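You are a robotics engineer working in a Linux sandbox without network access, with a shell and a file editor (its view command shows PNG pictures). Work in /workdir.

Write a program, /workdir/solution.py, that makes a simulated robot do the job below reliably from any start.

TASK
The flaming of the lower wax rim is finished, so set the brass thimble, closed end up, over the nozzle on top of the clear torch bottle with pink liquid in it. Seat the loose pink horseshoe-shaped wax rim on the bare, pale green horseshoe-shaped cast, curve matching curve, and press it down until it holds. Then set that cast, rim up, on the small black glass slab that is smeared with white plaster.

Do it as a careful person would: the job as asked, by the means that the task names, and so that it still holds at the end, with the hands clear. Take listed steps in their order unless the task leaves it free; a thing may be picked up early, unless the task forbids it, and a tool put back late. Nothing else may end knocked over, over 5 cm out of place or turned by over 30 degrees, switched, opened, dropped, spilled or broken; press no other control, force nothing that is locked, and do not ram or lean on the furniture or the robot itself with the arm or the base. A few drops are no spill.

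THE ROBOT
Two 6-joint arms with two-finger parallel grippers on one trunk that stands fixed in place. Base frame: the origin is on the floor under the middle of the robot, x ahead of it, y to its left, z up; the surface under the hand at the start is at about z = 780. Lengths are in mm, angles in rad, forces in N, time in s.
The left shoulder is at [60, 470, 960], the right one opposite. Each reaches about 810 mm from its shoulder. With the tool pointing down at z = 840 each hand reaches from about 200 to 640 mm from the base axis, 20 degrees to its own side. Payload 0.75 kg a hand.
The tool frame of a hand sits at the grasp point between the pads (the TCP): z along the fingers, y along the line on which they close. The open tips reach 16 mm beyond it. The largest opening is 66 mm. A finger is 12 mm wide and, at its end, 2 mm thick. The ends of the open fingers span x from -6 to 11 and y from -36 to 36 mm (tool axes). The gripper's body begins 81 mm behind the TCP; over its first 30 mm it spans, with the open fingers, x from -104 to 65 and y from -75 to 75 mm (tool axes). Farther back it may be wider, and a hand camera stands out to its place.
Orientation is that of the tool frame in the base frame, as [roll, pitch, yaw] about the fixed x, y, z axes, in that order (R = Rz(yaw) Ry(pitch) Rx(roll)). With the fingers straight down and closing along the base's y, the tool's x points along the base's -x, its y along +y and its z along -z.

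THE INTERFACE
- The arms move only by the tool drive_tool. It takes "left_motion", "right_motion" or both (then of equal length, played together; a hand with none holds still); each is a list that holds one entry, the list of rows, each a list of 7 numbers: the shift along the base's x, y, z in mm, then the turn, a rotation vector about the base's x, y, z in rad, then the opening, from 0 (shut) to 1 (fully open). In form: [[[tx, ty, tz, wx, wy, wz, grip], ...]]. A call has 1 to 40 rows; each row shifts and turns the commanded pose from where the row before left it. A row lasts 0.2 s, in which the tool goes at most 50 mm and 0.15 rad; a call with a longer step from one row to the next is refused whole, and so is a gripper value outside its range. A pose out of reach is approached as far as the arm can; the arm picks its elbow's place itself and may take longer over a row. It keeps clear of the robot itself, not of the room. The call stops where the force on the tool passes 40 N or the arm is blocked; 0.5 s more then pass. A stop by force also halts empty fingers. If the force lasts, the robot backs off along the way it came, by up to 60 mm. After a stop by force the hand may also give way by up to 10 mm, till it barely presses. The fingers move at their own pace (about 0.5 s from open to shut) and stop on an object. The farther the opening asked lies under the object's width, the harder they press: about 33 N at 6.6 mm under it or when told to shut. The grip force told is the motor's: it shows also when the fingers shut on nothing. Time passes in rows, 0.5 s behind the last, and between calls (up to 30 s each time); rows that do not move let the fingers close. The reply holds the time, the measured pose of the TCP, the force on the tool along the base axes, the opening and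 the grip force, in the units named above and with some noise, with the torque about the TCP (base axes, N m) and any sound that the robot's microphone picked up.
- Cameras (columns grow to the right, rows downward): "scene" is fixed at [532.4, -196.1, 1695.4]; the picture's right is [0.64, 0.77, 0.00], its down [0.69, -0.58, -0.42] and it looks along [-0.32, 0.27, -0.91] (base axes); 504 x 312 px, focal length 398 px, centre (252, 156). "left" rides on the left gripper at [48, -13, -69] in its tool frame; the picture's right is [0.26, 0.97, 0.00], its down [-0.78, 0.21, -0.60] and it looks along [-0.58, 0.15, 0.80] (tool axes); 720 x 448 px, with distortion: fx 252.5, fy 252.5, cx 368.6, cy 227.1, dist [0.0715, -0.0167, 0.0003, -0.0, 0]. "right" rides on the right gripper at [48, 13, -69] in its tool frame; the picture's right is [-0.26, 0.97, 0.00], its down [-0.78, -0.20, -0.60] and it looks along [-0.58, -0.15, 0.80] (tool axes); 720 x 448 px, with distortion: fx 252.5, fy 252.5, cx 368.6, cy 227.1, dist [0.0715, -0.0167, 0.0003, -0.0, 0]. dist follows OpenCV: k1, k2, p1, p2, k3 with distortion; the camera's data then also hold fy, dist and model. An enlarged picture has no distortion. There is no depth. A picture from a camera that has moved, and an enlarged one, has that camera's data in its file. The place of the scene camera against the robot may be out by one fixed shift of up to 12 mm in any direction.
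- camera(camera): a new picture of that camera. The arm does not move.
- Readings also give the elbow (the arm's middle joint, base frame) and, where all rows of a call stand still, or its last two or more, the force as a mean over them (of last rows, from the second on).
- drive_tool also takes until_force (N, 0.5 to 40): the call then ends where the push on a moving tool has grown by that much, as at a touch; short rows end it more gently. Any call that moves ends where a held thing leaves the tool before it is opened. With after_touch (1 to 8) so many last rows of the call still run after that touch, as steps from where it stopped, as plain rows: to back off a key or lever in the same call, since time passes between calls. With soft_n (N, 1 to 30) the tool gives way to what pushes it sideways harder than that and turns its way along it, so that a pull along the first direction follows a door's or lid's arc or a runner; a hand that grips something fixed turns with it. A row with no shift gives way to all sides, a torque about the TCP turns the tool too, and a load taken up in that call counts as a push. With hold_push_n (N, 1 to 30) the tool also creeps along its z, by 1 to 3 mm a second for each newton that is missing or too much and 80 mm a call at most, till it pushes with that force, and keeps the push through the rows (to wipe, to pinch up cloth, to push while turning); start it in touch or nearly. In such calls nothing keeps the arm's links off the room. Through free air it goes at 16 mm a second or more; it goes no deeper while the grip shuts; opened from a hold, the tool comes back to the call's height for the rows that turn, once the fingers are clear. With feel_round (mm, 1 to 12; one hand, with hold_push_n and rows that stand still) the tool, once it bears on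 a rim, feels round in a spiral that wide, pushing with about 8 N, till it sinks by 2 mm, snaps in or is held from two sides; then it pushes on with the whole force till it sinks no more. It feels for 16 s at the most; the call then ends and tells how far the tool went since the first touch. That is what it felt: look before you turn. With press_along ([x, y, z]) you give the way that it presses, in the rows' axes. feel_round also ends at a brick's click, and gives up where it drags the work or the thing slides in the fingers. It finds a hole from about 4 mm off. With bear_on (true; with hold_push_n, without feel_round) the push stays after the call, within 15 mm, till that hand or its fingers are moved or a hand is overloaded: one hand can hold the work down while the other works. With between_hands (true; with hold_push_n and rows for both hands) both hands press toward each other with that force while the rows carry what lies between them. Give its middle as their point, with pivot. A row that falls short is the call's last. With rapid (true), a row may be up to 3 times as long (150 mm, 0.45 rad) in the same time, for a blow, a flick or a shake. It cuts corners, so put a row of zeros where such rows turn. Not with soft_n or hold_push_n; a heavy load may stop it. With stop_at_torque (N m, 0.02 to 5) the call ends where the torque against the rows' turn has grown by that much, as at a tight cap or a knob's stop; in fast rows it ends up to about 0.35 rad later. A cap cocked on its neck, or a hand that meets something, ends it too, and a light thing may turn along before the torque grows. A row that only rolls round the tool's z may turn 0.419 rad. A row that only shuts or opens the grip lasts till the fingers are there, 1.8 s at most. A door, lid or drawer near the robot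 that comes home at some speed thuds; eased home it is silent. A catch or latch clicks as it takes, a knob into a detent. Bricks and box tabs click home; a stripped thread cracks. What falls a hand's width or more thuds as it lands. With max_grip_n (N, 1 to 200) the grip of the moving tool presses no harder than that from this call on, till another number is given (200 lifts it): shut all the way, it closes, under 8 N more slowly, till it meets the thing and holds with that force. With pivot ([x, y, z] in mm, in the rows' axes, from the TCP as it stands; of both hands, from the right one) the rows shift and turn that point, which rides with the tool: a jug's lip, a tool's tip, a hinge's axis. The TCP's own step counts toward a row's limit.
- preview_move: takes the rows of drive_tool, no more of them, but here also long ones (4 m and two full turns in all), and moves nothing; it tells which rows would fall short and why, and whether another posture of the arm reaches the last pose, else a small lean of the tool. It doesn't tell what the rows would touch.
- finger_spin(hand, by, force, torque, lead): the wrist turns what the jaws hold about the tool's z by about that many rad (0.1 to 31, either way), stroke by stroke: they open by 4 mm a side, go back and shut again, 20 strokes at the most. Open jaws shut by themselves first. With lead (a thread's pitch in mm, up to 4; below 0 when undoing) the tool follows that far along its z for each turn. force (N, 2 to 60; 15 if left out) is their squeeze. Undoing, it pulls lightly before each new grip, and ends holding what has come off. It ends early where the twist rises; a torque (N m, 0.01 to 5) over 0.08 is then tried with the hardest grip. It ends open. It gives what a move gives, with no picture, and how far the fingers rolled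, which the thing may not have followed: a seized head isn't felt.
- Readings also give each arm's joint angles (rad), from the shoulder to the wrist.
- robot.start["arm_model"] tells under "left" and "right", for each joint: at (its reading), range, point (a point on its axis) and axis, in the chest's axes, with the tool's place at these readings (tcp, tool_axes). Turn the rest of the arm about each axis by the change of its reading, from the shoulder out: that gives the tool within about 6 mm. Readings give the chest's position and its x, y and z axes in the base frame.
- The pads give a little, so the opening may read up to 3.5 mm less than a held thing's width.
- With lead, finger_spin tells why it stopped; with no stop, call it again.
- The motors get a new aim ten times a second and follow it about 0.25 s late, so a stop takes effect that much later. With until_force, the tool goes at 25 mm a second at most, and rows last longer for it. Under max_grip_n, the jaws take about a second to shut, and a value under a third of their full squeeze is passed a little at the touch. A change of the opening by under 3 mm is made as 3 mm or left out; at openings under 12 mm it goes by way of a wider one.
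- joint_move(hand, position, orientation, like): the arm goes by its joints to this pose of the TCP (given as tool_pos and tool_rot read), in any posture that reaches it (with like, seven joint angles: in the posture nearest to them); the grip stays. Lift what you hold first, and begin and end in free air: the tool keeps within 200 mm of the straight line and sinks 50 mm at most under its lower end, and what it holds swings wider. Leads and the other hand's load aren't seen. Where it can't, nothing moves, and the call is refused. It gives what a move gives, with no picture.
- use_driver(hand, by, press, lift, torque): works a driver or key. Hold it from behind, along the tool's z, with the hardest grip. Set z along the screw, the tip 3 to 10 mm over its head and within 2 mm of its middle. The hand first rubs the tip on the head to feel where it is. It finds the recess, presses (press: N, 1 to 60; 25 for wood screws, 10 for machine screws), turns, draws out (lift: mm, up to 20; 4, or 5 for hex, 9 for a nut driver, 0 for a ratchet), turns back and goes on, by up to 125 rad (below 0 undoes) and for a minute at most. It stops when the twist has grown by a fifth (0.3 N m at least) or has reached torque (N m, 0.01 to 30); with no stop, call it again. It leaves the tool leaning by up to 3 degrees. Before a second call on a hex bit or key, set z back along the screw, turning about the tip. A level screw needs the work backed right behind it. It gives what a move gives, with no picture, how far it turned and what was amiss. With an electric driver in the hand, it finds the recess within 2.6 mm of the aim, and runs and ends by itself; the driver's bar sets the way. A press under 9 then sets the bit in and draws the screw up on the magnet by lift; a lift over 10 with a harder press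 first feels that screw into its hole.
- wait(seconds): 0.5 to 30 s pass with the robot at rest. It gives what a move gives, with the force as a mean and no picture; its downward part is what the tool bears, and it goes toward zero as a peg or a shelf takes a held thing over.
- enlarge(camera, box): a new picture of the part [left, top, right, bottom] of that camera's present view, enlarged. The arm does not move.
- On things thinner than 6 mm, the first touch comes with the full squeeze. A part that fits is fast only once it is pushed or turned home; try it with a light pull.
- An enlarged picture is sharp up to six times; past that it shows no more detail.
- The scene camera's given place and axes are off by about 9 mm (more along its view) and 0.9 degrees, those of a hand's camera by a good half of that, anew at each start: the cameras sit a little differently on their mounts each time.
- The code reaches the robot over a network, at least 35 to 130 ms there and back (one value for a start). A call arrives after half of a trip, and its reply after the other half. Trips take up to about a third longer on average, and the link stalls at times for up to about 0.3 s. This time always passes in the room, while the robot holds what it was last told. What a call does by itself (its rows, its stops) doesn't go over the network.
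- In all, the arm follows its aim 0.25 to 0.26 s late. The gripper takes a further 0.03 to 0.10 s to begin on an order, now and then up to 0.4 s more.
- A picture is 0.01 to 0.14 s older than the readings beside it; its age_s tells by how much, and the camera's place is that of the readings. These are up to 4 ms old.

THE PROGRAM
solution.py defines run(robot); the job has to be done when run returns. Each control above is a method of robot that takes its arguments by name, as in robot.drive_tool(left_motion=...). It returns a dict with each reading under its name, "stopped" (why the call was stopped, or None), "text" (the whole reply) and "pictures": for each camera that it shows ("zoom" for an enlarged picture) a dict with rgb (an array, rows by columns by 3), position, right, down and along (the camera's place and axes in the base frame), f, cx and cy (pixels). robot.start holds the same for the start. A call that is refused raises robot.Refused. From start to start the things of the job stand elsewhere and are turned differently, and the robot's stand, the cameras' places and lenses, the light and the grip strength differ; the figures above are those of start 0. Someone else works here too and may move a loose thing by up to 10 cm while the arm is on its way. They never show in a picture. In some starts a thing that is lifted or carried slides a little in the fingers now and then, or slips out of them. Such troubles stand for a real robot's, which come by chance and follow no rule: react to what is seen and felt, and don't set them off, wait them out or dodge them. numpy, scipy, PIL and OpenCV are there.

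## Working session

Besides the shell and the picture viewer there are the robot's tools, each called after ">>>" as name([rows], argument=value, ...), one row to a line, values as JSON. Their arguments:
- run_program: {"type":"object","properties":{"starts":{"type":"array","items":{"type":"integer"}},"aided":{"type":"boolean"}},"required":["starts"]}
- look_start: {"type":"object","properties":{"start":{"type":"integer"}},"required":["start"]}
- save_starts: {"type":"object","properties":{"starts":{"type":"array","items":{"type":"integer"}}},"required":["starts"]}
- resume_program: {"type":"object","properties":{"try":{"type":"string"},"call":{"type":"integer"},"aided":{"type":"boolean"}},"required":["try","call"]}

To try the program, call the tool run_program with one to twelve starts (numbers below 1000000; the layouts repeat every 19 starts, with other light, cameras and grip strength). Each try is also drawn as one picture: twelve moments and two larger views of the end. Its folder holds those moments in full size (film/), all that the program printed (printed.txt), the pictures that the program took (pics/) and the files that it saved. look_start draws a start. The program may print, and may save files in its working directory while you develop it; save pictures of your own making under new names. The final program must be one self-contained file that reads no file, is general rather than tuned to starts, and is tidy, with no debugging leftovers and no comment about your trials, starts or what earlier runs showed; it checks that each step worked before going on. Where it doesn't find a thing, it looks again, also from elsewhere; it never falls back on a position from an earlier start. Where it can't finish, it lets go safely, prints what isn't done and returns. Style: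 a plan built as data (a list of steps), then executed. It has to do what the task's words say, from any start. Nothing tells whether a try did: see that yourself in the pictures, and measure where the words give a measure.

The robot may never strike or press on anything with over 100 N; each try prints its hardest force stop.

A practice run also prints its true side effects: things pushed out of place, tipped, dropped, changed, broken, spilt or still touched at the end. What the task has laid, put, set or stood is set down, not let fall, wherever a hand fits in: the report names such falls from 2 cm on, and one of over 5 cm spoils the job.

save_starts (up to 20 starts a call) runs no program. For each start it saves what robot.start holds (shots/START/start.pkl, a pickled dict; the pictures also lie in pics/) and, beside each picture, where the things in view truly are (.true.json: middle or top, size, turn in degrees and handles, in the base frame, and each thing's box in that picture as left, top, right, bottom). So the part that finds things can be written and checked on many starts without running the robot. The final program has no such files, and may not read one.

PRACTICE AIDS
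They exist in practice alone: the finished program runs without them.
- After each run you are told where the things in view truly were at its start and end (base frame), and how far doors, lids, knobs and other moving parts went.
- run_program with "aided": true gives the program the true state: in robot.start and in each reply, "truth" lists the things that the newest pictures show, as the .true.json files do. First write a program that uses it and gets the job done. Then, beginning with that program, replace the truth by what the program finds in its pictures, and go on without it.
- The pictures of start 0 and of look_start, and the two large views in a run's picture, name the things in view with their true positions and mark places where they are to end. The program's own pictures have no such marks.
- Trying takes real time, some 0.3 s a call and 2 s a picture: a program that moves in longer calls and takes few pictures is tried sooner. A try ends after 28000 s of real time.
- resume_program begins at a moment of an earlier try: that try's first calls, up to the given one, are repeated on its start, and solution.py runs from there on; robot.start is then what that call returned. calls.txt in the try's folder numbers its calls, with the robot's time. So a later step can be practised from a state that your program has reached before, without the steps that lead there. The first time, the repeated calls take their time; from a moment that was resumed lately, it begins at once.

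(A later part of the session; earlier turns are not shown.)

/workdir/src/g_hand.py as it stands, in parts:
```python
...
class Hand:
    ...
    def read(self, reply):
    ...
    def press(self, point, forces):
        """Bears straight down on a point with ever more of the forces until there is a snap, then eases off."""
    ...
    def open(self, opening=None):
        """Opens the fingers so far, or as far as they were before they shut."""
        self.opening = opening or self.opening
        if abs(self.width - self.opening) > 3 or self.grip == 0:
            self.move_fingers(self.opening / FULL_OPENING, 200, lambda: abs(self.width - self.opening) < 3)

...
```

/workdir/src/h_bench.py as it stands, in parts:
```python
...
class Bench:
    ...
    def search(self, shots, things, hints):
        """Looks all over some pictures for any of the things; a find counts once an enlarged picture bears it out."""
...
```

View /tmp/a.png

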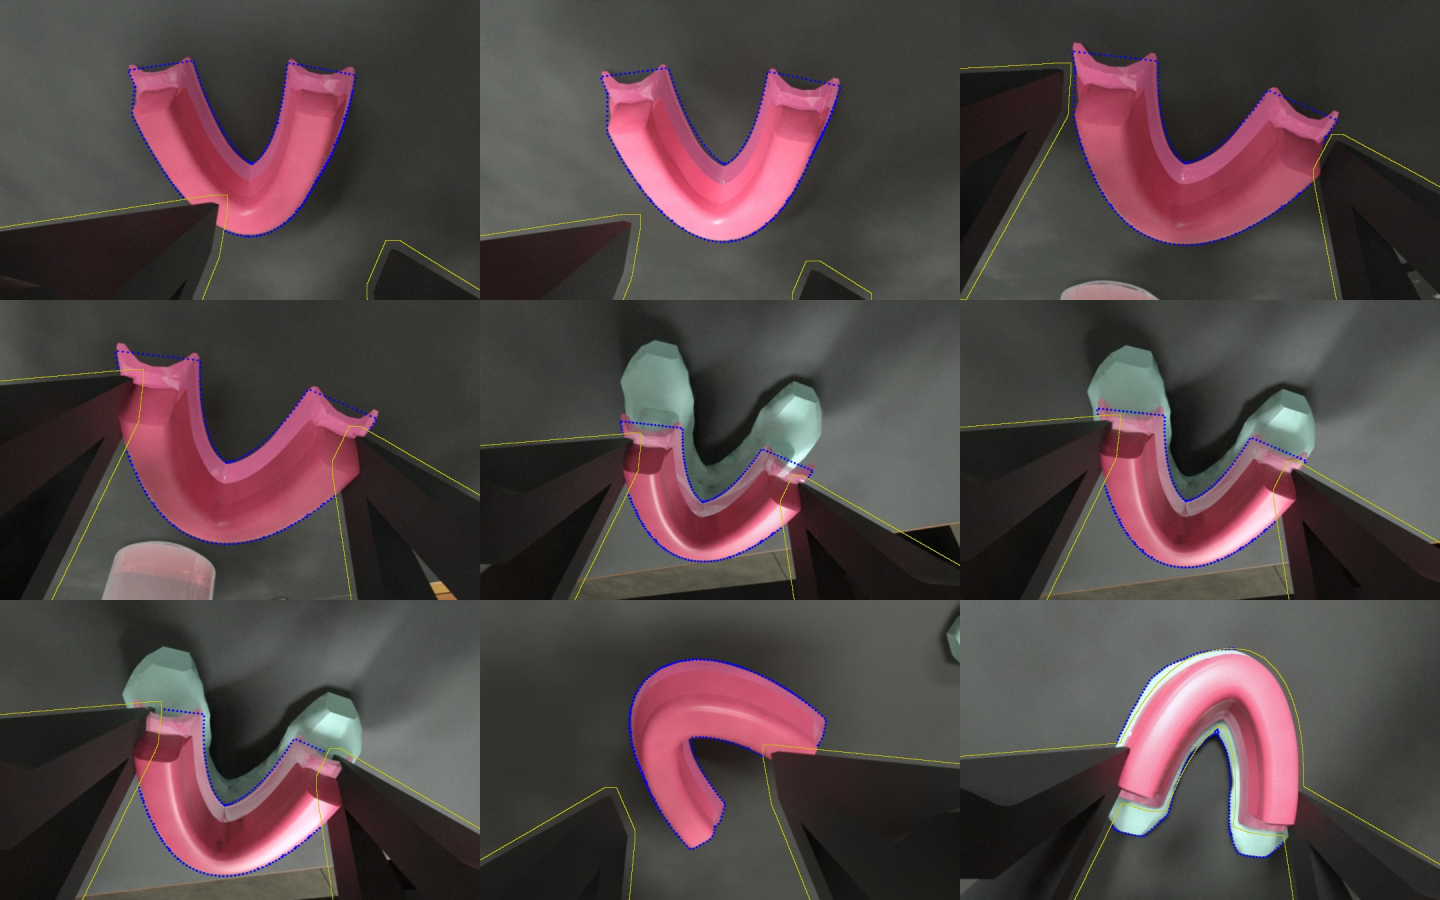

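```bash
cd /workdir; cat > dev/stat_side.py <<'E'
import glob,re,sys,collections
rows=[]
for f in sorted(glob.glob('/workdir/runs/0[2-9]*_start*/dev.txt')):
    L=open(f).read().splitlines()
    # episodes: rim held, touch, rel, press..., SNAP
    side=None;touch=None;rel=None;press=0;snap=False;ep=False;ing=None
    for l in L:
        m=re.search(r'accept v\d+ rim (left|right) merit (\S+).* rel \[\s*(\S+)\s+(\S+)\s+(\S+)\s*\]',l)
        if m and abs(float(m.group(3)))<60 and float(m.group(5))>18: ing=(float(m.group(3)),float(m.group(4)),float(m.group(5)),float(m.group(2)))
        if re.search(r'accept v\d+ cast (left|right)',l): seen=l
        if 'touch 0' in l and ing and not ep and 'align' in prev2:
            t=re.search(r'\[\s*(\S+)\s+(\S+)\s+(\S+)\s*\]',l[l.index('touch'):]); touch=tuple(float(x) for x in t.groups()); ep=True; side=ing; rel=None; press=0
        if 'heard: snap' in l: snap=True
        if ep and '] rel' in l and rel is None: rel=l[l.index('rel'):]
        if ep and '] press' in l: press=int(l.split()[2])
        if ep and ('TROUBLE' in l or '] grasp' in l):
            rows.append((f.split('/')[3],side,touch,rel,press,snap,l[l.index(']')+1:][:40] if 'TROUBLE' in l else '')); ep=False; ing=None; snap=False
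        if 'view cast with' in l: break
        if 'follow' not in l and 'TEXT' not in l: prev2=l
for s in (1,-1):
    r=[x for x in rows if x[1][0]*s>0 and abs(x[1][1])<8]
    print(s,len(r),collections.Counter(x[4] for x in r if x[5]),'nosnap',sum(not x[5] for x in r))
    for x in r:
        if not x[5] or s<0: print('   ',*x)
E
python3 dev/stat_side.py
```

```text
1 101 Counter({0: 63, 5: 14}) nosnap 24
    024_start21 (0.3, 1.9, 28.2, 0.81) (-0.1, -0.4, -0.8) rel [-0.2 -0.7 -1.8 -0.3  0.1 -0.1] 21 False  TROUBLE the rim does not hold on the ca
    024_start21 (0.6, 1.7, 27.8, 0.85) (0.7, -0.8, 0.6) rel [ 0.3  5.  -1.2  3.   0.   0.8] 0 False  TROUBLE the rim has to be taken anew
    032_start122 (15.0, -0.4, 22.2, 1.0) (-1.0, -0.2, 0.4) rel [ 0.7 -0.3 -1.2  0.  -0.2  0. ] 0 False 
    033_start116 (12.4, 0.2, 24.3, 1.0) (1.4, 1.0, -0.2) rel [-0.3  2.4 -0.9  0.4 -0.   0. ] 0 False 
    033_start116 (12.2, 0.2, 25.7, 1.0) (-0.5, 1.0, -1.2) rel [-0.9 -0.4 -1.3 -0.1 -0.1  0.3] 0 False 
    033_start116 (10.6, 0.2, 24.6, 0.99) (0.4, 0.5, 0.6) rel [-0.2  0.8 -1.   0.3 -0.2 -0.1] 0 False 
    033_start116 (14.1, 0.7, 24.2, 0.96) (-0.2, 0.1, 0.8) rel [ 0.1  0.  -0.7  0.2 -0.  -0.2] 0 False 
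    033_start117 (17.2, -0.4, 20.2, 1.0) (1.0, 0.5, -0.0) rel [ 0.6  1.7 -0.6  0.3 -0.3  0.1] 0 False 
    033_start117 (7.8, -0.9, 23.7, 1.0) (1.2, 0.4, 0.1) rel [ 0.4  1.8 -0.3  0.1  0.  -0.1] 0 False 
    033_start117 (3.1, -0.1, 25.7, 0.99) (-0.4, 0.7, -0.6) rel [-0.4 -0.2 -0.7  0.2 -0.3  0.1] 0 False 
    033_start117 (16.0, -0.1, 21.5, 1.0) (-1.2, 0.3, -0.0) rel [ 0.6 -0.5 -0.7  0.  -0.1 -0.5] 0 False 
    033_start117 (2.2, 0.5, 34.9, 0.99) (-1.0, 0.7, 0.7) rel [-0.1 -1.  -0.4 -0.2  0.3  0.3] 0 False 
    033_start117 (16.3, -0.0, 20.9, 1.0) (-0.8, 1.3, 0.0) rel [-0.7 -0.5 -0.7 -0.   0.1 -0.2] 0 False 
    033_start117 (15.8, 0.1, 20.7, 1.0) (-0.6, -0.0, -0.4) rel [ 0.7  0.2 -0.9  0.1 -0.2 -0.3] 0 False 
    033_start117 (16.3, -0.1, 20.4, 1.0) (1.1, 0.5, 0.2) rel [-0.7  1.5 -0.6  0.1 -0.   0.3] 0 False 
    033_start117 (2.0, 0.3, 33.2, 0.99) (0.5, -0.5, 1.5) rel [ 1.2  1.7 -0.7  0.6 -0.1  0.2] 0 False 
    033_start122 (14.5, -0.2, 22.8, 1.0) (-1.1, -0.6, 0.9) rel [ 0.9 -0.7 -1.2  0.1 -0.1 -0.2] 0 False 
    033_start122 (12.3, -0.2, 25.1, 1.0) (-1.2, -0.6, -0.1) rel [ 1.2 -0.6 -1.2  0.1 -0.  -0.3] 0 False 
    033_start122 (9.7, -0.3, 25.1, 1.0) (-1.4, -1.0, 1.1) rel [ 1.3 -1.6 -1.1  0.   0.  -0.2] 0 False 
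    033_start124 (13.5, -0.4, 23.6, 1.0) (-0.8, -1.0, 0.6) rel [ 1.1 -0.5 -0.6  0.3 -0.1 -0.2] 0 False 
    033_start124 (14.0, -0.6, 22.6, 0.99) (0.8, 0.3, -0.7) rel [ 0.2  1.2 -0.9  0.2 -0.3  0.2] 0 False 
    033_start124 (13.6, 0.1, 24.0, 1.0) (0.0, 1.7, -0.3) rel [-1.8 -0.1 -0.8  0.7 -0.1  0.1] 0 False 
    033_start124 (13.7, -0.7, 22.7, 1.0) (-0.0, 0.1, 0.1) rel [ 0.   0.4 -0.8  0.3  0.1 -0.1] 0 False 
    050_start13 (1.0, 0.5, 36.6, 0.77) (1.4, 0.4, 0.8) rel [ 0.5 -0.3  1.6 -4.2  0.  -0.3] 25 False  TROUBLE the rim does not hold on the ca
-1 34 Counter({0: 28, 9: 1}) nosnap 5
    024_start18 (-4.5, -0.7, 29.6, 0.91) (0.9, -0.6, 1.4) rel [ 0.4 -1.8  0.5 -0.3 -0.1  0.3] 0 True 
    024_start21 (-1.4, 2.7, 33.1, 0.85) (-0.9, 0.8, -0.8) rel [ 0.5  0.4 -2.4  0.2 -0.4 -0.1] 25 False  TROUBLE the rim does not hold on the ca
    024_start21 (-4.9, -0.2, 26.9, 0.87) (0.3, 0.1, 0.7) rel [ 0.2 -1.6  0.4 -0.2 -0.2  0.1] 0 True 
    024_start7 (-4.5, 0.3, 27.0, 0.89) (-0.4, -0.3, 0.8) rel [-0.1 -2.2 -0.5 -0.4  0.  -0.2] 0 True 
    025_start18 (-14.8, -0.7, 27.6, 0.93) (0.3, 0.8, 2.0) rel [ 0.5 -0.9  0.8 -0.1 -0.1 -0.2] 0 True 
    025_start2 (-13.8, -0.1, 24.3, 0.88) (0.1, 0.4, 0.4) rel [ 0.1 -1.   0.4  0.3  0.3 -0. ] 0 True 
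    025_start21 (-9.6, 0.7, 29.8, 0.86) (-0.2, -0.6, 0.6) rel [ 0.1 -2.   0.  -0.3 -0.2  0.3] 0 True 
    025_start26 (-12.8, 0.5, 27.6, 0.88) (-0.1, -0.6, 0.5) rel [ 0.2 -1.6  0.  -0.3 -0.   0. ] 0 True 
    028_start115 (-10.0, 0.3, 24.5, 0.92) (0.3, 0.2, 0.6) rel [ 0.2 -1.3  0.8 -1.3 -0.2 -0.2] 0 True 
    028_start116 (-10.1, 0.4, 26.2, 0.92) (-0.4, 0.0, 1.3) rel [ 0.2 -0.9 -0.2 -0.  -0.   0.3] 0 True 
    028_start121 (-8.8, 0.1, 27.6, 0.88) (-1.0, -1.4, 0.7) rel [-0.1 -2.1  0.2 -0.7  0.1 -0.1] 0 True 
    034_start134 (-10.6, 0.3, 25.8, 0.91) (-0.4, 0.4, 0.5) rel [ 0.  -1.4 -0.7 -0.1  0.1  0.1] 0 True 
    035_start129 (-13.5, 0.2, 23.4, 0.98) (0.1, -0.8, 0.5) rel [ 0.1 -0.8  1.9 -1.8 -0.2  0.1] 0 True 
    035_start132 (-5.6, -1.1, 26.5, 0.9) (-0.1, 0.6, 1.8) rel [ 0.1 -1.4  0.6 -0.5  0.  -0.2] 0 True 
    035_start135 (-9.3, 0.2, 25.6, 0.93) (0.7, 0.2, 0.0) rel [ 0.1 -1.3  0.  -0.1 -0.   0.3] 0 True 
    037_start148 (-15.1, 0.2, 26.3, 0.92) (0.5, 0.2, 0.3) rel [ 0.  -1.3  1.2 -2.2  0.3  0. ] 0 True 
    037_start151 (-8.3, 0.2, 26.5, 0.9) (-0.9, 0.0, 1.2) rel [ 0.2 -1.5  0.4 -0.2  0.3 -0.2] 0 True 
    037_start153 (-9.7, 0.1, 26.2, 0.9) (-0.0, -0.5, 0.6) rel [ 0.1 -1.2  0.3 -0.3  0.1 -0.2] 0 True 
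    037_start154 (-6.7, 1.7, 25.7, 0.88) (-0.7, -0.4, 1.3) rel [-0.1 -1.5  1.2 -1.1  0.1  1. ] 0 True 
    039_start116 (-18.5, 0.0, 27.7, 0.88) (-0.3, 0.3, 0.4) rel [ 0.2 -1.7  0.4 -2.2  0.1  0.2] 0 True 
    039_start117 (-16.6, -0.0, 27.3, 0.86) (0.6, 0.3, 0.3) rel [ 0.2 -1.   0.9  0.2 -0.1 -0.1] 0 True 
    040_start167 (-22.4, -0.3, 18.9, 0.99) (-1.2, 0.6, 1.2) rel [ 0.2 -0.9  1.6 -0.8 -0.1  0.2] 0 True 
    040_start172 (-21.7, -0.2, 22.2, 0.96) (0.1, -0.6, 0.8) rel [ 0.3 -1.4  0.1  0.1  0.  -0.1] 0 True 
    041_start170 (-19.6, 0.1, 25.1, 0.99) (0.6, -0.1, 1.3) rel [ 0.3 -1.4  0.2  0.4 -0.  -0. ] 0 True 
    041_start173 (-19.8, -0.1, 24.7, 0.87) (-0.7, -0.8, 0.7) rel [ 0.1 -1.3  0.4 -0.2 -0.  -0.4] 0 True 
    042_start10 (-17.0, 0.7, 27.3, 0.87) (-0.3, -0.6, 0.9) rel [ 0.3 -1.6  0.4 -0.1 -0.2 -0.1] 0 True 
    043_start1 (-13.4, 0.4, 28.1, 0.81) (-1.0, -0.3, 0.7) rel [-0.2 -0.6  0.7  0.1 -0.  -0.2] 0 True 
    043_start10 (-16.6, 0.3, 28.0, 0.89) (0.4, 0.4, 0.4) rel [ 0.2 -1.6  0.2 -0.3 -0.2 -0.1] 0 True 
    043_start12 (-13.3, 0.3, 30.7, 0.85) (0.2, -0.1, 0.6) rel [-0.2 -0.2  1.3 -3.   0.   0.3] 9 True 
    043_start7 (-14.1, 0.5, 29.3, 0.85) (0.7, -1.5, -0.1) rel [ 0.7 -3.9 -1.  -0.2  0.2  1.9] 0 True 
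    050_start13 (-12.5, 0.2, 29.2, 0.84) (-1.1, -1.1, 0.1) rel [ 0.7 -1.8 -0.9  0.2 -0.3 -0.1] 0 False  TROUBLE the rim has to be taken anew
    050_start17 (-12.0, 0.4, 31.6, 0.82) (2.3, -2.9, 3.2) rel [ 0.9  1.1  2.3 -5.1 -0.   0.2] 21 False  TROUBLE the rim does not hold on the ca
    050_start17 (-17.1, 0.5, 23.1, 0.9) (-0.5, 0.6, 1.5) rel [ 0.5 -0.4  1.2 -0.  -0.1 -0.3] 17 False  TROUBLE the rim does not hold on the ca
    050_start17 (-9.3, 1.6, 33.0, 0.78) (-0.2, -0.5, 0.9) rel [-0.  -1.  -0.7 -0.4  0.3  0.2] 0 False  TROUBLE the rim has to be taken anew
```

```bash
cd /workdir; sed -n '/had tumbled/,$p' runs/050_start13/dev.txt | cut -c1-200 | grep -v 'route\|view' | sed -n '20,110p'
```

```text
[131] grasp 1.83 ('left', 66.0, array([ 35.9,   1.7, -44.2]))
[132] follow left 22 [ 325.3  142.6  -62.7 -763.1   93.7 1777.2] [  2.3  -2.8  14.2  -0.7 -12.3  10. ] [-2.   0.7 -2.8]
[133] accept v073 rim left merit 0.88 con 0.00 ag 0.88 len 320 sur 3.04 at [345.4  -0.9 788.6] yaw 92.4 tilt 1.6
[135] follow left 4 [ -27.   -12.5  145.2  -44.1 -112.5   88.4] [ -2.6   6.7  -4.4   4.3   1.8 -10.7] [ 0.9  0.6 -2.6]
[136] accept v074 rim left merit 0.83 con 0.00 ag 0.83 len 251 sur 1.65 at [345.7  -1.1 788.4] yaw 92.5 tilt 1.7
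[136] align [-1.  -0.8 -2.1  0.3 -0.2 -0.6]
[137] follow left 3 [-37.2  55.3 -23.4 -31.9 -53.4  20.9] [ 0.  -1.7 -3.3 -0.6 -1.  -0.2] [ 0.5 -1.5  1.8]
[138] accept v075 rim left merit 0.79 con 0.00 ag 0.79 len 237 sur 2.29 at [345.8  -0.9 788.3] yaw 92.6 tilt 1.6
[138] align [ 1.4  2.5  1.4 -0.6  0.   0.2]
[139] follow left 1 [-1.7  0.3  8.3  1.9  6.3  5.1] [-1.7 -2.3  5.8  0.5  0.1  5.6] [ 0.3  2.  -0.4]
[140] accept v076 rim left merit 0.80 con 0.00 ag 0.80 len 234 sur 2.70 at [345.5  -0.9 788.6] yaw 92.7 tilt 1.4
[140] align [-0.3 -2.9 -1.4  0.3 -0.4  0.1]
[141] follow left 1 [  5.8   3.4 -11.6  -5.1   4.    2.6] [ 1.3  0.5 -4.1  2.1  1.8  0.3] [-0.4 -1.1  0.7]
[142] accept v077 rim left merit 0.81 con 0.91 ag 0.81 len 237 sur 2.81 at [345.5  -0.8 788.6] yaw 92.7 tilt 1.1
[142] align [ 1.   1.7  1.3 -0.3 -0.1  0.4]
[143] width 52.80 11.90
[144] follow left 3 [  0.5 -40.9 -11.2  27.8  38.1 -49.6] [ 0.4  7.3 -6.8  1.8  2.5 -3.1] [ 0.  -0.7 -2. ]
[145] accept v078 rim left merit 0.79 con 0.00 ag 0.79 len 215 sur 0.77 at [345.6  -2.5 811.5] yaw 93.5 tilt 0.3 rel [ 1.9  0.6 36.3] miss [ 0.6 -0.6  0.2 -1.3 -0.7  0.6]
[147] follow left 48 [ -672.9  -107.8    96.2  1451.2   360.2 -3947.2] [ -2.    6.6 -16.9  -8.9  19.2  12. ] [1.6 1.  1.3]
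[148] accept v079 rim left merit 0.82 con 0.00 ag 0.82 len 224 sur 2.14 at [328.5 112.7 839.1] yaw -54.5 tilt 0.8 rel [ 1.7  0.4 36.3] miss [ 0.4 -0.8  0.3 -1.6 -0.6  0.5]
[148] accept v080 cast left merit 0.97 con 0.00 ag 0.97 len 403 sur 2.23 at [330.2 113.8 790.7] yaw -54.1 tilt 0.0
[149] follow left 2 [  2.5  10.1  31.7   9.4 -53.4 -25. ] [ 0.4 -2.9  4.1  1.5 -1.3  2.2] [-0.8  0.1  0.5]
[150] accept v081 rim left merit 0.82 con 0.87 ag 0.82 len 228 sur 3.29 at [326.8 112.1 825.5] yaw -53.9 tilt 0.5 rel [ 1.   0.5 36.6] miss [ 0.5 -1.5  0.5 -1.4 -0.3  0.5]
[150] accept v082 cast left merit 1.00 con 0.00 ag 1.00 len 354 sur 1.39 at [330.1 113.9 790.6] yaw -54.0 tilt 0.0
[150] align [ 1.   0.2 -0.1 -0.2 -0.2  0.3]
[151] follow left 2 [ -4.3  17.8  17.3  11.4 -31.1 -32.7] [-1.2 -6.6 11.7  2.5 -7.4 -5.4] [-0.9  1.1  0.2]
[152] accept v083 rim left merit 0.77 con 0.00 ag 0.77 len 227 sur 2.20 at [326.7 113.3 813.3] yaw -54.0 tilt 0.4 rel [ 1.   0.5 36.6] miss [ 0.5 -1.5  0.6 -1.1 -0.1  0.4]
[152] accept v084 cast left merit 0.99 con 0.00 ag 0.99 len 311 sur 1.96 at [329.7 113.8 790.6] yaw -54.0 tilt 0.0
[152] align [ 0.   1.1  0.6  0.  -0.3  0.1]
[153] follow left 3 [ -0.2  24.   -7.8   0.7 -13.  -10. ] [-0.1 -2.  -3.4 -7.8  0.   6.5] [1.4 0.5 0.8]
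[153] touch 0 [1.4 0.4 0.8] [-11.2, 9.2, 5.0]
[154] touch 3 [ 1.6  0.3 -0.5] [-10.4, 8.3, 6.5]
[155] accept v085 rim left merit 0.73 con 0.00 ag 0.73 len 223 sur 16.20 at [328.1 112.1 804.4] yaw -54.2 tilt 4.0 rel [-1.4  0.5 35.9] miss [-0.  -1.5  2.  -4.5  0.  -0.2]
[155] accept v086 cast left merit 1.00 con 0.00 ag 1.00 len 276 sur 1.78 at [329.7 113.8 790.5] yaw -53.9 tilt 0.1
[155] rel [ 0.5 -0.3  1.6 -4.2  0.  -0.3]
[156] press 5 [346.2 125.6 821.5] [8.6, -5.6, 12.4] 53.20 13.70
[157] press 9 [346.4 125.6 819.2] [3.4, -2.5, 14.9] 53.50 14.20
[158] press 13 [346.  126.4 814.5] [4.2, -3.8, 17.4] 52.80 13.60
[159] press 17 [346.4 126.6 813.8] [11.2, -7.7, 23.4] 52.80 12.90
[160] press 21 [346.8 127.3 813.3] [8.4, -6.7, 27.9] 53.20 13.50
[161] press 25 [348.7 129.  811.2] [6.5, -5.3, 28.8] 53.20 13.70
[163] reject v087 rim left merit 0.21 con 0.00 ag 0.21 len 220
[163] accept v088 cast left merit 0.96 con 0.00 ag 0.96 len 222 sur 8.63 at [324.8 115.2 790.4] yaw -53.0 tilt 0.1
[163] rel [ 1.4  3.  -5.7 -4.   0.8 -1.1]
[164] follow left 2 [  0.1 -30.2  -6.8  -4.   28.7  23.1] [ 0.   1.8 -3.3  2.7  0.5  0.5] [ 0.5 -0.9  0.2]
[165] reject v089 rim left merit 0.21 con 0.34 ag 0.21 len 208
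[165] reject v090 cast left merit 0.08 con 0.35 ag 0.08 len 244
[165] TROUBLE the rim does not hold on the cast
[166] follow left 3 [ 30.6 -96.   44.5 -50.8 -29.3  73.9] [ 2.   0.7 -1.8 -2.3  1.2  1.1] [-0.4 -0.4 -0. ]
[167] reject v091 rim left merit 0.27 con 0.35 ag 0.27 len 193
[167] accept v092 cast left merit 1.00 con 0.00 ag 1.00 len 415 sur 0.50 at [325.3 114.9 790.4] yaw -53.1 tilt 0.0
[168] follow left 2 [ -2.   21.1  10.2   6.7 -26.4 -17.7] [ 0.1 -2.1  4.  -0.9 -1.8  1.6] [-0.6  0.7 -0.1]
[169] reject v093 rim left merit 0.21 con 0.00 ag 0.21 len 212
[169] accept v094 cast left merit 1.00 con 0.00 ag 1.00 len 339 sur 0.95 at [325.1 114.9 790.4] yaw -52.9 tilt 0.0
[169] align [-0.3  0.4 -0.2 -0.1 -0.  -0. ]
[170] follow left 2 [  0.1  26.1   3.5   5.4 -22.9 -17.2] [-0.1  3.6 -2.1 -2.3  1.8 -0.3] [ 0.   0.4 -1.2]
[171] reject v095 rim left merit 0.27 con 0.35 ag 0.27 len 193
[171] accept v096 cast left merit 1.00 con 0.00 ag 1.00 len 303 sur 0.89 at [324.9 114.9 790.3] yaw -52.9 tilt 0.0
[171] align [-0.9  0.2 -0.6 -0.2  0.  -0. ]
[172] follow left 3 [ -0.7  18.4   2.9   5.5 -18.  -15.1] [-1.3  2.3 -3.8 -2.1  4.2 -1.2] [ 0.6  0.4 -0.1]
[172] touch 0 [ 0.6  0.4 -0.1] [2.2, -1.4, 5.2]
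[173] touch 3 [ 0.4  0.4 -2.9] [1.5, -0.2, 4.0]
[174] reject v097 rim left merit 0.18 con 0.34 ag 0.18 len 203
[174] accept v098 cast left merit 0.99 con 0.00 ag 0.99 len 282 sur 0.64 at [324.8 114.9 790.3] yaw -52.8 tilt 0.0
[174] rel [-0.1  0.6 -3.  -0.   0.2 -0.1]
[175] press 5 [339.9 128.1 814.5] [1.0, -1.1, 7.0] 52.10 10.90
[176] press 9 [340.1 128.3 813.7] [6.8, -4.8, 12.5] 52.50 11.20
[177] press 13 [340.2 128.5 813.2] [-0.6, -0.3, 19.1] 52.50 11.60
[178] press 17 [340.7 128.9 812.3] [0.2, -0.5, 23.5] 52.80 12.00
[179] press 21 [340.8 129.1 812.2] [10.8, -5.1, 30.4] 52.80 12.50
[180] press 25 [341.2 129.5 811.9] [8.0, -4.2, 34.0] 53.20 13.20
[182] reject v099 rim left merit 0.14 con 0.00 ag 0.14 len 219
[182] accept v100 cast left merit 1.00 con 0.00 ag 1.00 len 228 sur 5.59 at [321.6 115.8 790.3] yaw -52.6 tilt 0.1
[182] rel [ 1.1  2.8 -5.9 -0.1  0.5 -0.3]
[183] follow left 2 [  1.2 -29.7  -8.7  -7.   28.8  24.6] [ 1.2  2.3 -3.6  1.4 -1.4  1.5] [ 0.5 -1.2 -0.2]
[184] reject v101 rim left merit 0.34 con 0.35 ag 0.34 len 190
[184] reject v102 cast left merit 0.13 con 0.43 ag 0.13 len 261
[184] TROUBLE the rim does not hold on the cast
[185] follow left 11 [ 136.9  207.6 -427.2   28.2   33.8  334.2] [-0.4  2.4  1.2  5.2 -1.5 -4.5] [-0.4 -0.3 -1.1]
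[186] accept v103 rim left merit 0.84 con 0.32 ag 0.84 len 180 sur 70.71 at [341.5  -2.7 832.8] yaw -45.3 tilt 5.9 rel [-12.4   0.   28.9] miss [-0.4 -5.1 11.8 -5.5  0.2 -0.4]
[187] follow left 3 [ 25.8  16.1   4.2 -97.6 -54.6  49.6] [ 0.8  3.3 -6.5 -1.7  5.8  2.4] [-0.1 -0.4 -0. ]
[188] accept v104 rim left merit 0.84 con 0.00 ag 0.84 len 175 sur 1.29 at [344.7  -0.4 809.7] yaw -44.8 tilt 0.2 rel [-12.5   0.2  29.2] miss [-0.3 -5.4 11.6 -5.3  0.  -0.1]
[188] align [ 0.6 -0.2 -0.5  0.  -0.2  0.1]
[189] follow left 5 [  1.3  35.2   3.7   9.1 -30.8 -25.9] [ 3.9  0.8 -3.3 -3.6  1.7  3.4] [-1.1 -1.1  0.2]
[189] touch 0 [-1.1 -1.1  0.1] [0.6, -0.7, 4.3]
[190] touch 3 [-0.7 -1.6 -0.8] [6.0, -5.6, 7.9]
[191] accept v105 rim left merit 0.84 con 0.00 ag 0.84 len 172 sur 1.99 at [344.2  -1.4 789. ] yaw -45.1 tilt 0.3 rel [-12.6   0.3  29.3] miss [-0.2 -5.6 11.5 -5.1 -0.  -0. ]
[191] rel [ 0.7 -1.8 -0.9  0.2 -0.3 -0.1]
[193] follow left 6 [-50.7 -73.2 -27.3 -27.6 108.8  13.1] [-0.5  3.  -1.2 -2.  -2.4 -2.1] [ 0.8  0.2 -1.5]
[194] accept v106 rim left merit 0.80 con 0.60 ag 0.80 len 316 sur 5.30 at [330.2 -12.4 790.1] yaw -59.5 tilt 0.4 rel [330.4 -12.1   0.1] miss [ -2.5 -17.1   1.1   0.1  -0.1 -14.2]
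[194] rel [330.4 -12.1   0.1   0.2  -0.5 -59.2]
```

```bash
cd /workdir; cat src/e_models.py; ls dev
```

```text
# ------------------------------------------------------------------ what the things look like

def lathe(profile, sides=32):
    """Rings of a turned shape from its (radius, height) pairs."""
    angles = np.linspace(0, 2 * math.pi, sides, endpoint=False)
    return np.array([np.column_stack([r * np.cos(angles), r * np.sin(angles), np.full(sides, z)]) for r, z in profile])


def horseshoe(curve, stations, section, widths=1.0, heights=1.0):
    """Rings of a section (outward, up) swept along an arch that opens toward y."""
    s, section = np.asarray(stations), np.asarray(section, float)
    x1, x3, y0, y2, y4 = curve
    middle = np.column_stack([x1 * s + x3 * s ** 3, y0 + y2 * s ** 2 + y4 * s ** 4, 0 * s])
    outward = unit(np.column_stack([2 * y2 * s + 4 * y4 * s ** 3, -x1 - 3 * x3 * s ** 2, 0 * s]))
    out, up = (widths * section[:, 0])[..., None], (heights * section[:, 1])[..., None]
    return middle[:, None] + outward[:, None] * out + UP * up


def stroke(x0, y0, x1, y1, radius):
    """Rings of a smear on the slab."""
    return lathe([(radius, 5.0)] * 2, 8) + np.array([[(x0, y0, 0)], [(x1, y1, 0)]])


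def fingers(width):
    """The two fingers at an opening, pointing down, the camera toward -x."""
    tip = np.array([(1.7, -0.2, -16.4), (-8.6, -0.1, -16.4), (-8.0, 1.4, -16.4), (4.5, 1.6, -16.4)])
    higher = np.array([(12.0, 2.5, 14.0), (-17.0, 3.7, 14.0), (-14.4, 13.5, 14.0), (19.7, 15.2, 14.0)])
    finger = tip + np.linspace(0, 2, 7)[:, None, None] * (higher - tip) + [0, width / 2, 0]
    return Model([Part(Solid(finger, finger * [1, -1, 1]), charcoal)], None, 0.0, 0.2, None)


def brass(red, green, blue):
    return 0.9 * (red + green) - 1.8 * blue - 4.0 * np.maximum(red - green - 0.24, 0)


def cream(red, green, blue):
    return 1.5 * (red + green) - 2.6 * blue


def pink(red, green, blue):
    """Capped, so that the rim's see-through edge counts as much as its wax."""
    return np.minimum(1.9 * red - 1.5 * green, 0.9)


def mint(red, green, blue):
    return 3.0 * green - 2.2 * red


def blush(red, green, blue):
    return 3.0 * red - 1.6 * green


def white(red, green, blue):
    return 1.5 * np.minimum(red, blue)


def black(red, green, blue):
    return 0.2 - 0.5 * (red + green)


def charcoal(red, green, blue):
    """Linear in brightness, so that the shadows on a finger count for less than its outline."""
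    return 1.7 * (1 - np.exp(0.5 * (red + green)))


# A part's tone is about 1 on it and 0 on the bench. Parts are listed from the top down.
# The cue is the tone by which a thing is sought, the level the height at which it is matched, the slack how far
# its outline may be off the model, and the turn step the angle between the headings tried (none for a round thing).
Part = namedtuple("Part", "solid tone")
Model = namedtuple("Model", "parts cue level slack turn_step cup", defaults=[None])

# A cup's outline is the same either way round. This is its own frame, mouth at the origin, in the model's frame,
# and the model and the turn that hold if its ends prove to be the other way round.
Cup = namedtuple("Cup", "frame reverse turn")

THIMBLE = Model([Part(Solid(lathe([(14.45, 0), (14.45, 33.2), (13.7, 34)])), brass)], brass, 22.0, 0.3, None,
                Cup(np.eye(4), "upturned thimble", math.pi / 2))

TORCH = Model([Part(Solid(lathe([(8.2, 132), (7.9, 135.4), (4.3, 137), (4.3, 148), (3.2, 151), (2.2, 152.7)])), black),
               Part(Solid(lathe([(16.7, 116), (16.05, 130), (15, 131.8)])), cream),
               Part(Solid(lathe([(24, 0), (26.7, 4.4), (27.1, 35), (27.2, 65), (27, 89), (23.3, 104), (15, 112)])),
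                    blush)], blush, 115.0, 0.4, None)

RIM_CURVE = (31.31, -7.61, -17.05, 49.56, -7.08)
RIM_STATIONS = np.linspace(-1, 1, 21)
RIM_WAX = [(9.55, 1.2), (5.0, 14.2), (5.2, 18.4), (3.8, 20.6), (-3.8, 20.9), (-6.0, 19.2), (-6.85, 14.3), (-6.2, 5.0)]
RIM_SADDLE = [(9.55, 1.0), (6.05, 5.4), (3.0, 6.9), (-2.5, 6.95), (-6.9, 5.85), (-10.2, 0.0)]
RIM_SADDLE_HEIGHTS = 1 + 0.48 * RIM_STATIONS[:, None] ** 2
RIM = Model([Part(Solid(horseshoe(RIM_CURVE, 0.94 * RIM_STATIONS, RIM_WAX),
                        horseshoe(RIM_CURVE, RIM_STATIONS, RIM_SADDLE, heights=RIM_SADDLE_HEIGHTS)), pink)],
            pink, 12.0, 0.3, 12)

CAST_CURVE = (29.01, -5.16, -20.19, 34.97, 9.06)
CAST_BASE = np.array([(8.3, -0.3), (11.1, 4.5), (12.9, 9.0), (11.9, 11.2), (5.15, 14.8),
                      (-5.2, 14.7), (-11.2, 12.0), (-12.5, 9.0), (-10.9, 4.0), (-8.4, 0.0)])
CAST_RIDGE = [(6.1, 15.0), (6.5, 16.8), (1.8, 20.7), (-1.9, 21.0), (-5.0, 18.8), (-6.0, 15.0)]
CAST_OUTSIDE = [52, 94, 101, 101, 107, 97, 98, 94, 98, 94, 103, 108, 110,
                99, 97, 96, 103, 106, 100, 98, 98, 102, 98, 85, 45]
CAST_INSIDE = [54, 88, 94, 99, 96, 98, 100, 105, 109, 106, 100, 101, 100,
               100, 100, 105, 108, 103, 103, 93, 93, 95, 100, 89, 52]
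CAST_WIDTHS = np.where(CAST_BASE[:, :1] > 0, CAST_OUTSIDE, CAST_INSIDE).T / 100
CAST_HEIGHTS = np.r_[0.71, np.ones(23), 0.71][:, None]
CAST_STATIONS = np.r_[-1.1, -1.03, RIM_STATIONS, 1.03, 1.1]
CAST = Model([Part(Solid(horseshoe(CAST_CURVE, CAST_STATIONS, CAST_BASE, CAST_WIDTHS, CAST_HEIGHTS),
                         horseshoe(CAST_CURVE, 0.95 * RIM_STATIONS, CAST_RIDGE)), mint)], mint, 11.0, 0.35, 12)

SLAB_SIZE = np.array([125.0, 95.0, 5.0])
LUMP_RING = [(-23, -8), (-19, 8), (-7, 14), (12, 13), (24, 1), (10, -12), (-6, -14), (-20, -11)]
LUMP = np.array([[(34 + size * x, 25 + size * y, z) for x, y in LUMP_RING] for size, z in ((1, 5), (1, 8), (0.7, 14))])
SMEARS = [(-48, -44, -41, -46, 2.3), (-47, -4, -34, -12, 3), (-46, 1, -33, 3.5, 2.3), (-52.5, 22.5, -48, 24, 2.8),
          (-44, 26, -44, 34.5, 2.2), (-42, 30, -35.5, 30, 2.7), (-32, 16.5, -26, 10.5, 2.8), (-20.5, 42, -16, 43, 4.3),
          (-1, 13, 6, 15, 3.7), (4, -33.5, 1, -29, 2.2), (3, -11, 16, -9, 3.3), (19.5, -19, 28, 2, 4),
          (14.5, -44.5, 22, -45, 3.5), (33, -42, 38, -41, 2.8), (47, -29, 42, -21, 2.7), (42, -21, 44, -15, 2.5),
          (51, -8, 55, -7, 3.2)]
SLAB = Model([Part(Solid(LUMP), white), Part(Solid(*[stroke(*smear) for smear in SMEARS]), white)], white, 6.0, 1.0, 5)

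BENCH = Model([], None, 0.0, 0.0, None)


def moved(model, pose):
    parts = [Part(Solid(*[apply(pose, tube) for tube in part.solid.tubes]), part.tone) for part in model.parts]
    return model._replace(parts=parts)


def tumbled(model, cup, **changes):
    """The model of a cup that lies otherwise than upright."""
    return moved(model, cup.frame)._replace(cup=cup, **changes)


def joined(top, seat, bottom):
    """The model of one thing sitting fast on another, in the frame of the lower one."""
    return bottom._replace(parts=moved(top, seat).parts + bottom.parts, level=bottom.level + seat[2, 3] / 2,
                           cue=lambda *colours: np.maximum(top.cue(*colours), bottom.cue(*colours)))


def all_points(model):
    return np.vstack([part.solid.points for part in model.parts])


def bulk(model):
    """Points about 7 mm apart all over a model."""
    rings = [part.solid.points[piece].reshape(2, -1, 3) for part in model.parts for piece in part.solid.pieces]
    points = np.vstack([np.zeros((0, 3))] + [np.linspace(low, high, 6).reshape(-1, 3) for low, high in rings])
    return points[np.unique(np.round(points / 7), axis=0, return_index=True)[1]]


# ------------------------------------------------------------------ finding a model in a picture

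def likeness(picture, tone):
    return np.clip(tone(*picture.colours), -0.3, 1.2)


def patches(picture, hidden, model, plane, allowed, count):
    """The places on a plane where the model's colour stands out most, in the camera's frame."""
    chart = Chart(plane, 480.0, 3.0)
    points = chart.points()
    pixels = picture.project(points)
    seen = sample(1 - hidden, pixels, cv2.BORDER_CONSTANT).astype(np.float32) * (points[..., 2] > 20)
    colour = sample(likeness(picture, model.cue), pixels)
    near, far = (cv2.GaussianBlur(colour * seen, (0, 0), size) / (cv2.GaussianBlur(seen, (0, 0), size) + 0.1)
                 for size in (4.0, 14.0))
    strength = (near - far) * allowed(points)
    peaks = (strength == cv2.dilate(strength, np.ones((17, 17), np.uint8))) & (strength > 0.08)
    return points[peaks][np.argsort(-strength[peaks])[:count]]


def match(picture, hidden, model, trials, reach):
    """Slides trial poses over the picture; gives the best contrast between inside and surround, and its pose."""
    plane = trials[0] @ frame(UP * model.level)
    plane = plane if inverse(plane)[2, 3] > 0 else plane @ DOWNWARD
    points = np.vstack([apply(trial, all_points(model)) for trial in trials])
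    radius = min(np.abs(Chart(plane, 0, 1.0).project(points)).max(), 90.0)
    step = radius / 40
    near = Chart(plane, radius + 8, step)
    wide = Chart(plane, near.half * step + reach, step)
    pixels = picture.project(wide.points())
    seen = sample(1 - hidden, pixels, cv2.BORDER_CONSTANT).astype(np.float32)
    colours = [sample(likeness(picture, part.tone), pixels) * seen for part in model.parts]

    def mean(colour, region):
        region = (region / max(region.sum(), 1)).astype(np.float32)
        share = cv2.matchTemplate(seen, region, cv2.TM_CCORR)
        return cv2.matchTemplate(colour, region, cv2.TM_CCORR) / np.maximum(share, 0.02), np.clip(share / 0.5, 0, 1)

    best = (-1.0, trials[0])
    for trial in trials:
        covered, contrast = near.blank(), 0.0
        for part, colour in zip(model.parts, colours):
            above = covered.copy()
            part.solid.cover(near, trial, covered)
            inside = covered - above
            surround = cv2.dilate(inside, np.ones((9, 9), np.uint8)) * (1 - covered)
            (own, share), (other, around) = mean(colour, inside), mean(colour, surround)
            contrast = contrast + (own - other) * np.minimum(share, around) / len(model.parts)
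        _, score, _, place = cv2.minMaxLoc(contrast)
        if score > best[0]:
            shift = np.r_[np.array(place) - (wide.half - near.half), 0] * step
            best = (score, frame(plane[:3, :3] @ shift) @ trial)
    return best


def wrong_way_round(picture, pose):
    """Whether the thimble's near end is even where it should show a lip round a shaded hollow, or the reverse."""
    mouth_is_near = inverse(pose)[2, 3] < 17
    rings = lathe([(radius, 0 if mouth_is_near else 34) for radius in (3, 5, 7, 9, 11, 13.2, 13.8)])
    light = sample(picture.colours[0], picture.project(apply(pose, rings)))
    unevenness = np.ptp(np.percentile(light[:5], (10, 90))) + np.median(light[5:].max(0) - light[4])
    LOG("ends", mouth_is_near, unevenness)
    return (unevenness > 0.54) != mouth_is_near


# A pose in the camera's frame, the weighted equations (root @ step = pull) that the edges give for a step
# from it, the share of the visible outline that lies on edges, and the length of that outline.
Fit = namedtuple("Fit", "pose root pull agreement length")


def trace(picture, hidden, model, pose, guess, spread, reaches=(5.0, 3.5, 2.0, 1.2, 1.2)):
    """Draws the model's outline onto the picture's edges, held toward a guess with the given covariance."""
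    tones = [part.tone(*picture.colours) for part in model.parts]
    firmness, step = np.linalg.inv(spread), np.zeros(6)
    for reach in reaches:
        pose = pose @ small(step)
        covered, rows = hidden.copy(), [np.zeros((0, 11))]
        for part, tone in zip(model.parts, tones):
            points, normals, lengths = part.solid.outline(picture, pose, covered)
            if len(points):
                seen = apply(pose, points)
                scale = seen[:, 2] / picture.focal[0]
                span = int(np.clip(max(reach, 3 * model.slack) / np.median(scale), 3, 40))
                offsets, falls = find_edges(tone, picture.project(seen), normals, span)
                push = np.column_stack([normals, -(normals * seen[:, :2]).sum(1) / seen[:, 2]]) @ pose[:3, :3]
                rows.append(np.column_stack([push, np.cross(points, push), np.ones(len(points)), offsets * scale,
                                             np.maximum(model.slack, 0.5 * scale), lengths, falls > 0.12]))
        rows = np.vstack(rows)
        slopes, (misses, slack, lengths, sharp) = rows[:, :7], rows[:, 7:].T
        weights = sharp * lengths / 12 / slack ** 2 / (1 + (misses / np.maximum(1.3 * slack, 0.3 * reach)) ** 2)
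        normal, right = slopes.T @ (slopes * weights[:, None]), slopes.T @ (weights * misses)
        # Blur makes an outline a little wider or narrower all round; that amount is solved for and dropped.
        swell = normal[:6, 6] / (normal[6, 6] + (np.mean(slack) if len(rows) else 1.0) ** -2)
        normal, right = normal[:6, :6] - np.outer(swell, normal[6, :6]), right[:6] - swell * right[6]
        step = np.linalg.solve(normal + firmness, right + firmness @ difference(inverse(pose) @ guess))
    root = np.linalg.cholesky(normal + 1e-6 * np.eye(6)).T
    agreement = (sharp * lengths * (np.abs(misses) < 2.5 * slack)).sum() / max(lengths.sum(), 1.0)
    return Fit(pose, root, np.linalg.solve(root.T, right), agreement, lengths.sum())
_t.py
a1.py
a2.py
a3.py
a4.py
a6.py
a7.py
a8.py
a9.py
again.py
again2.py
aslant.py
ba.py
bend.py
beside.py
bundle.pkl
bundle.py
carry.py
carve.py
drop.py
e3.py
e4.py
e5.py
e6.py
e7.py
e8.py
errfit.py
exp2_head.py
exp_head.py
faces.py
faces2.py
fault.py
final.py
final_045.py
fing.png
fit_cast.png
fit_rim.png
fitfinger.py
fitshape.py
flip.py
from.sh
grip.py
holds.py
hook.py
kin.py
lay.py
lib.py
m.png
m2.png
mk.sh
mont.py
plate.py
probe.py
pt.py
rel.py
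replay.py
seqs.pkl
shapes.pkl
sheet.py
sheet0.png
sheet1.png
show.sh
slab.npy
slips.py
squirt.py
squirt2.py
squirt3.py
src_v1
src_v10
src_v2
src_v3
src_v4
src_v5
src_v6
src_v7
src_v8
src_v9
stat_side.py
stiff.py
stiff2.py
stiff3.py
stiff4.py
stiff5.py
stiff6.py
sub.py
sum.py
t0.py
t_12.py
t_beside.py
t_bulge.py
t_det.py
t_fing.py
t_fing2.py
t_fing3.py
t_fing4.py
t_fing5.py
t_fing6.py
t_fing7.py
t_flip.py
t_gap.py
t_kin.py
t_lay.py
t_look.py
t_mc.py
t_near.py
t_order.py
t_pass.py
t_r12.py
t_route.py
t_top.py
t_wall.py
tile.py
tips.py
truth.py
v1.py
v2.py
v3.py
v4.py
walls.py
widths.py
```

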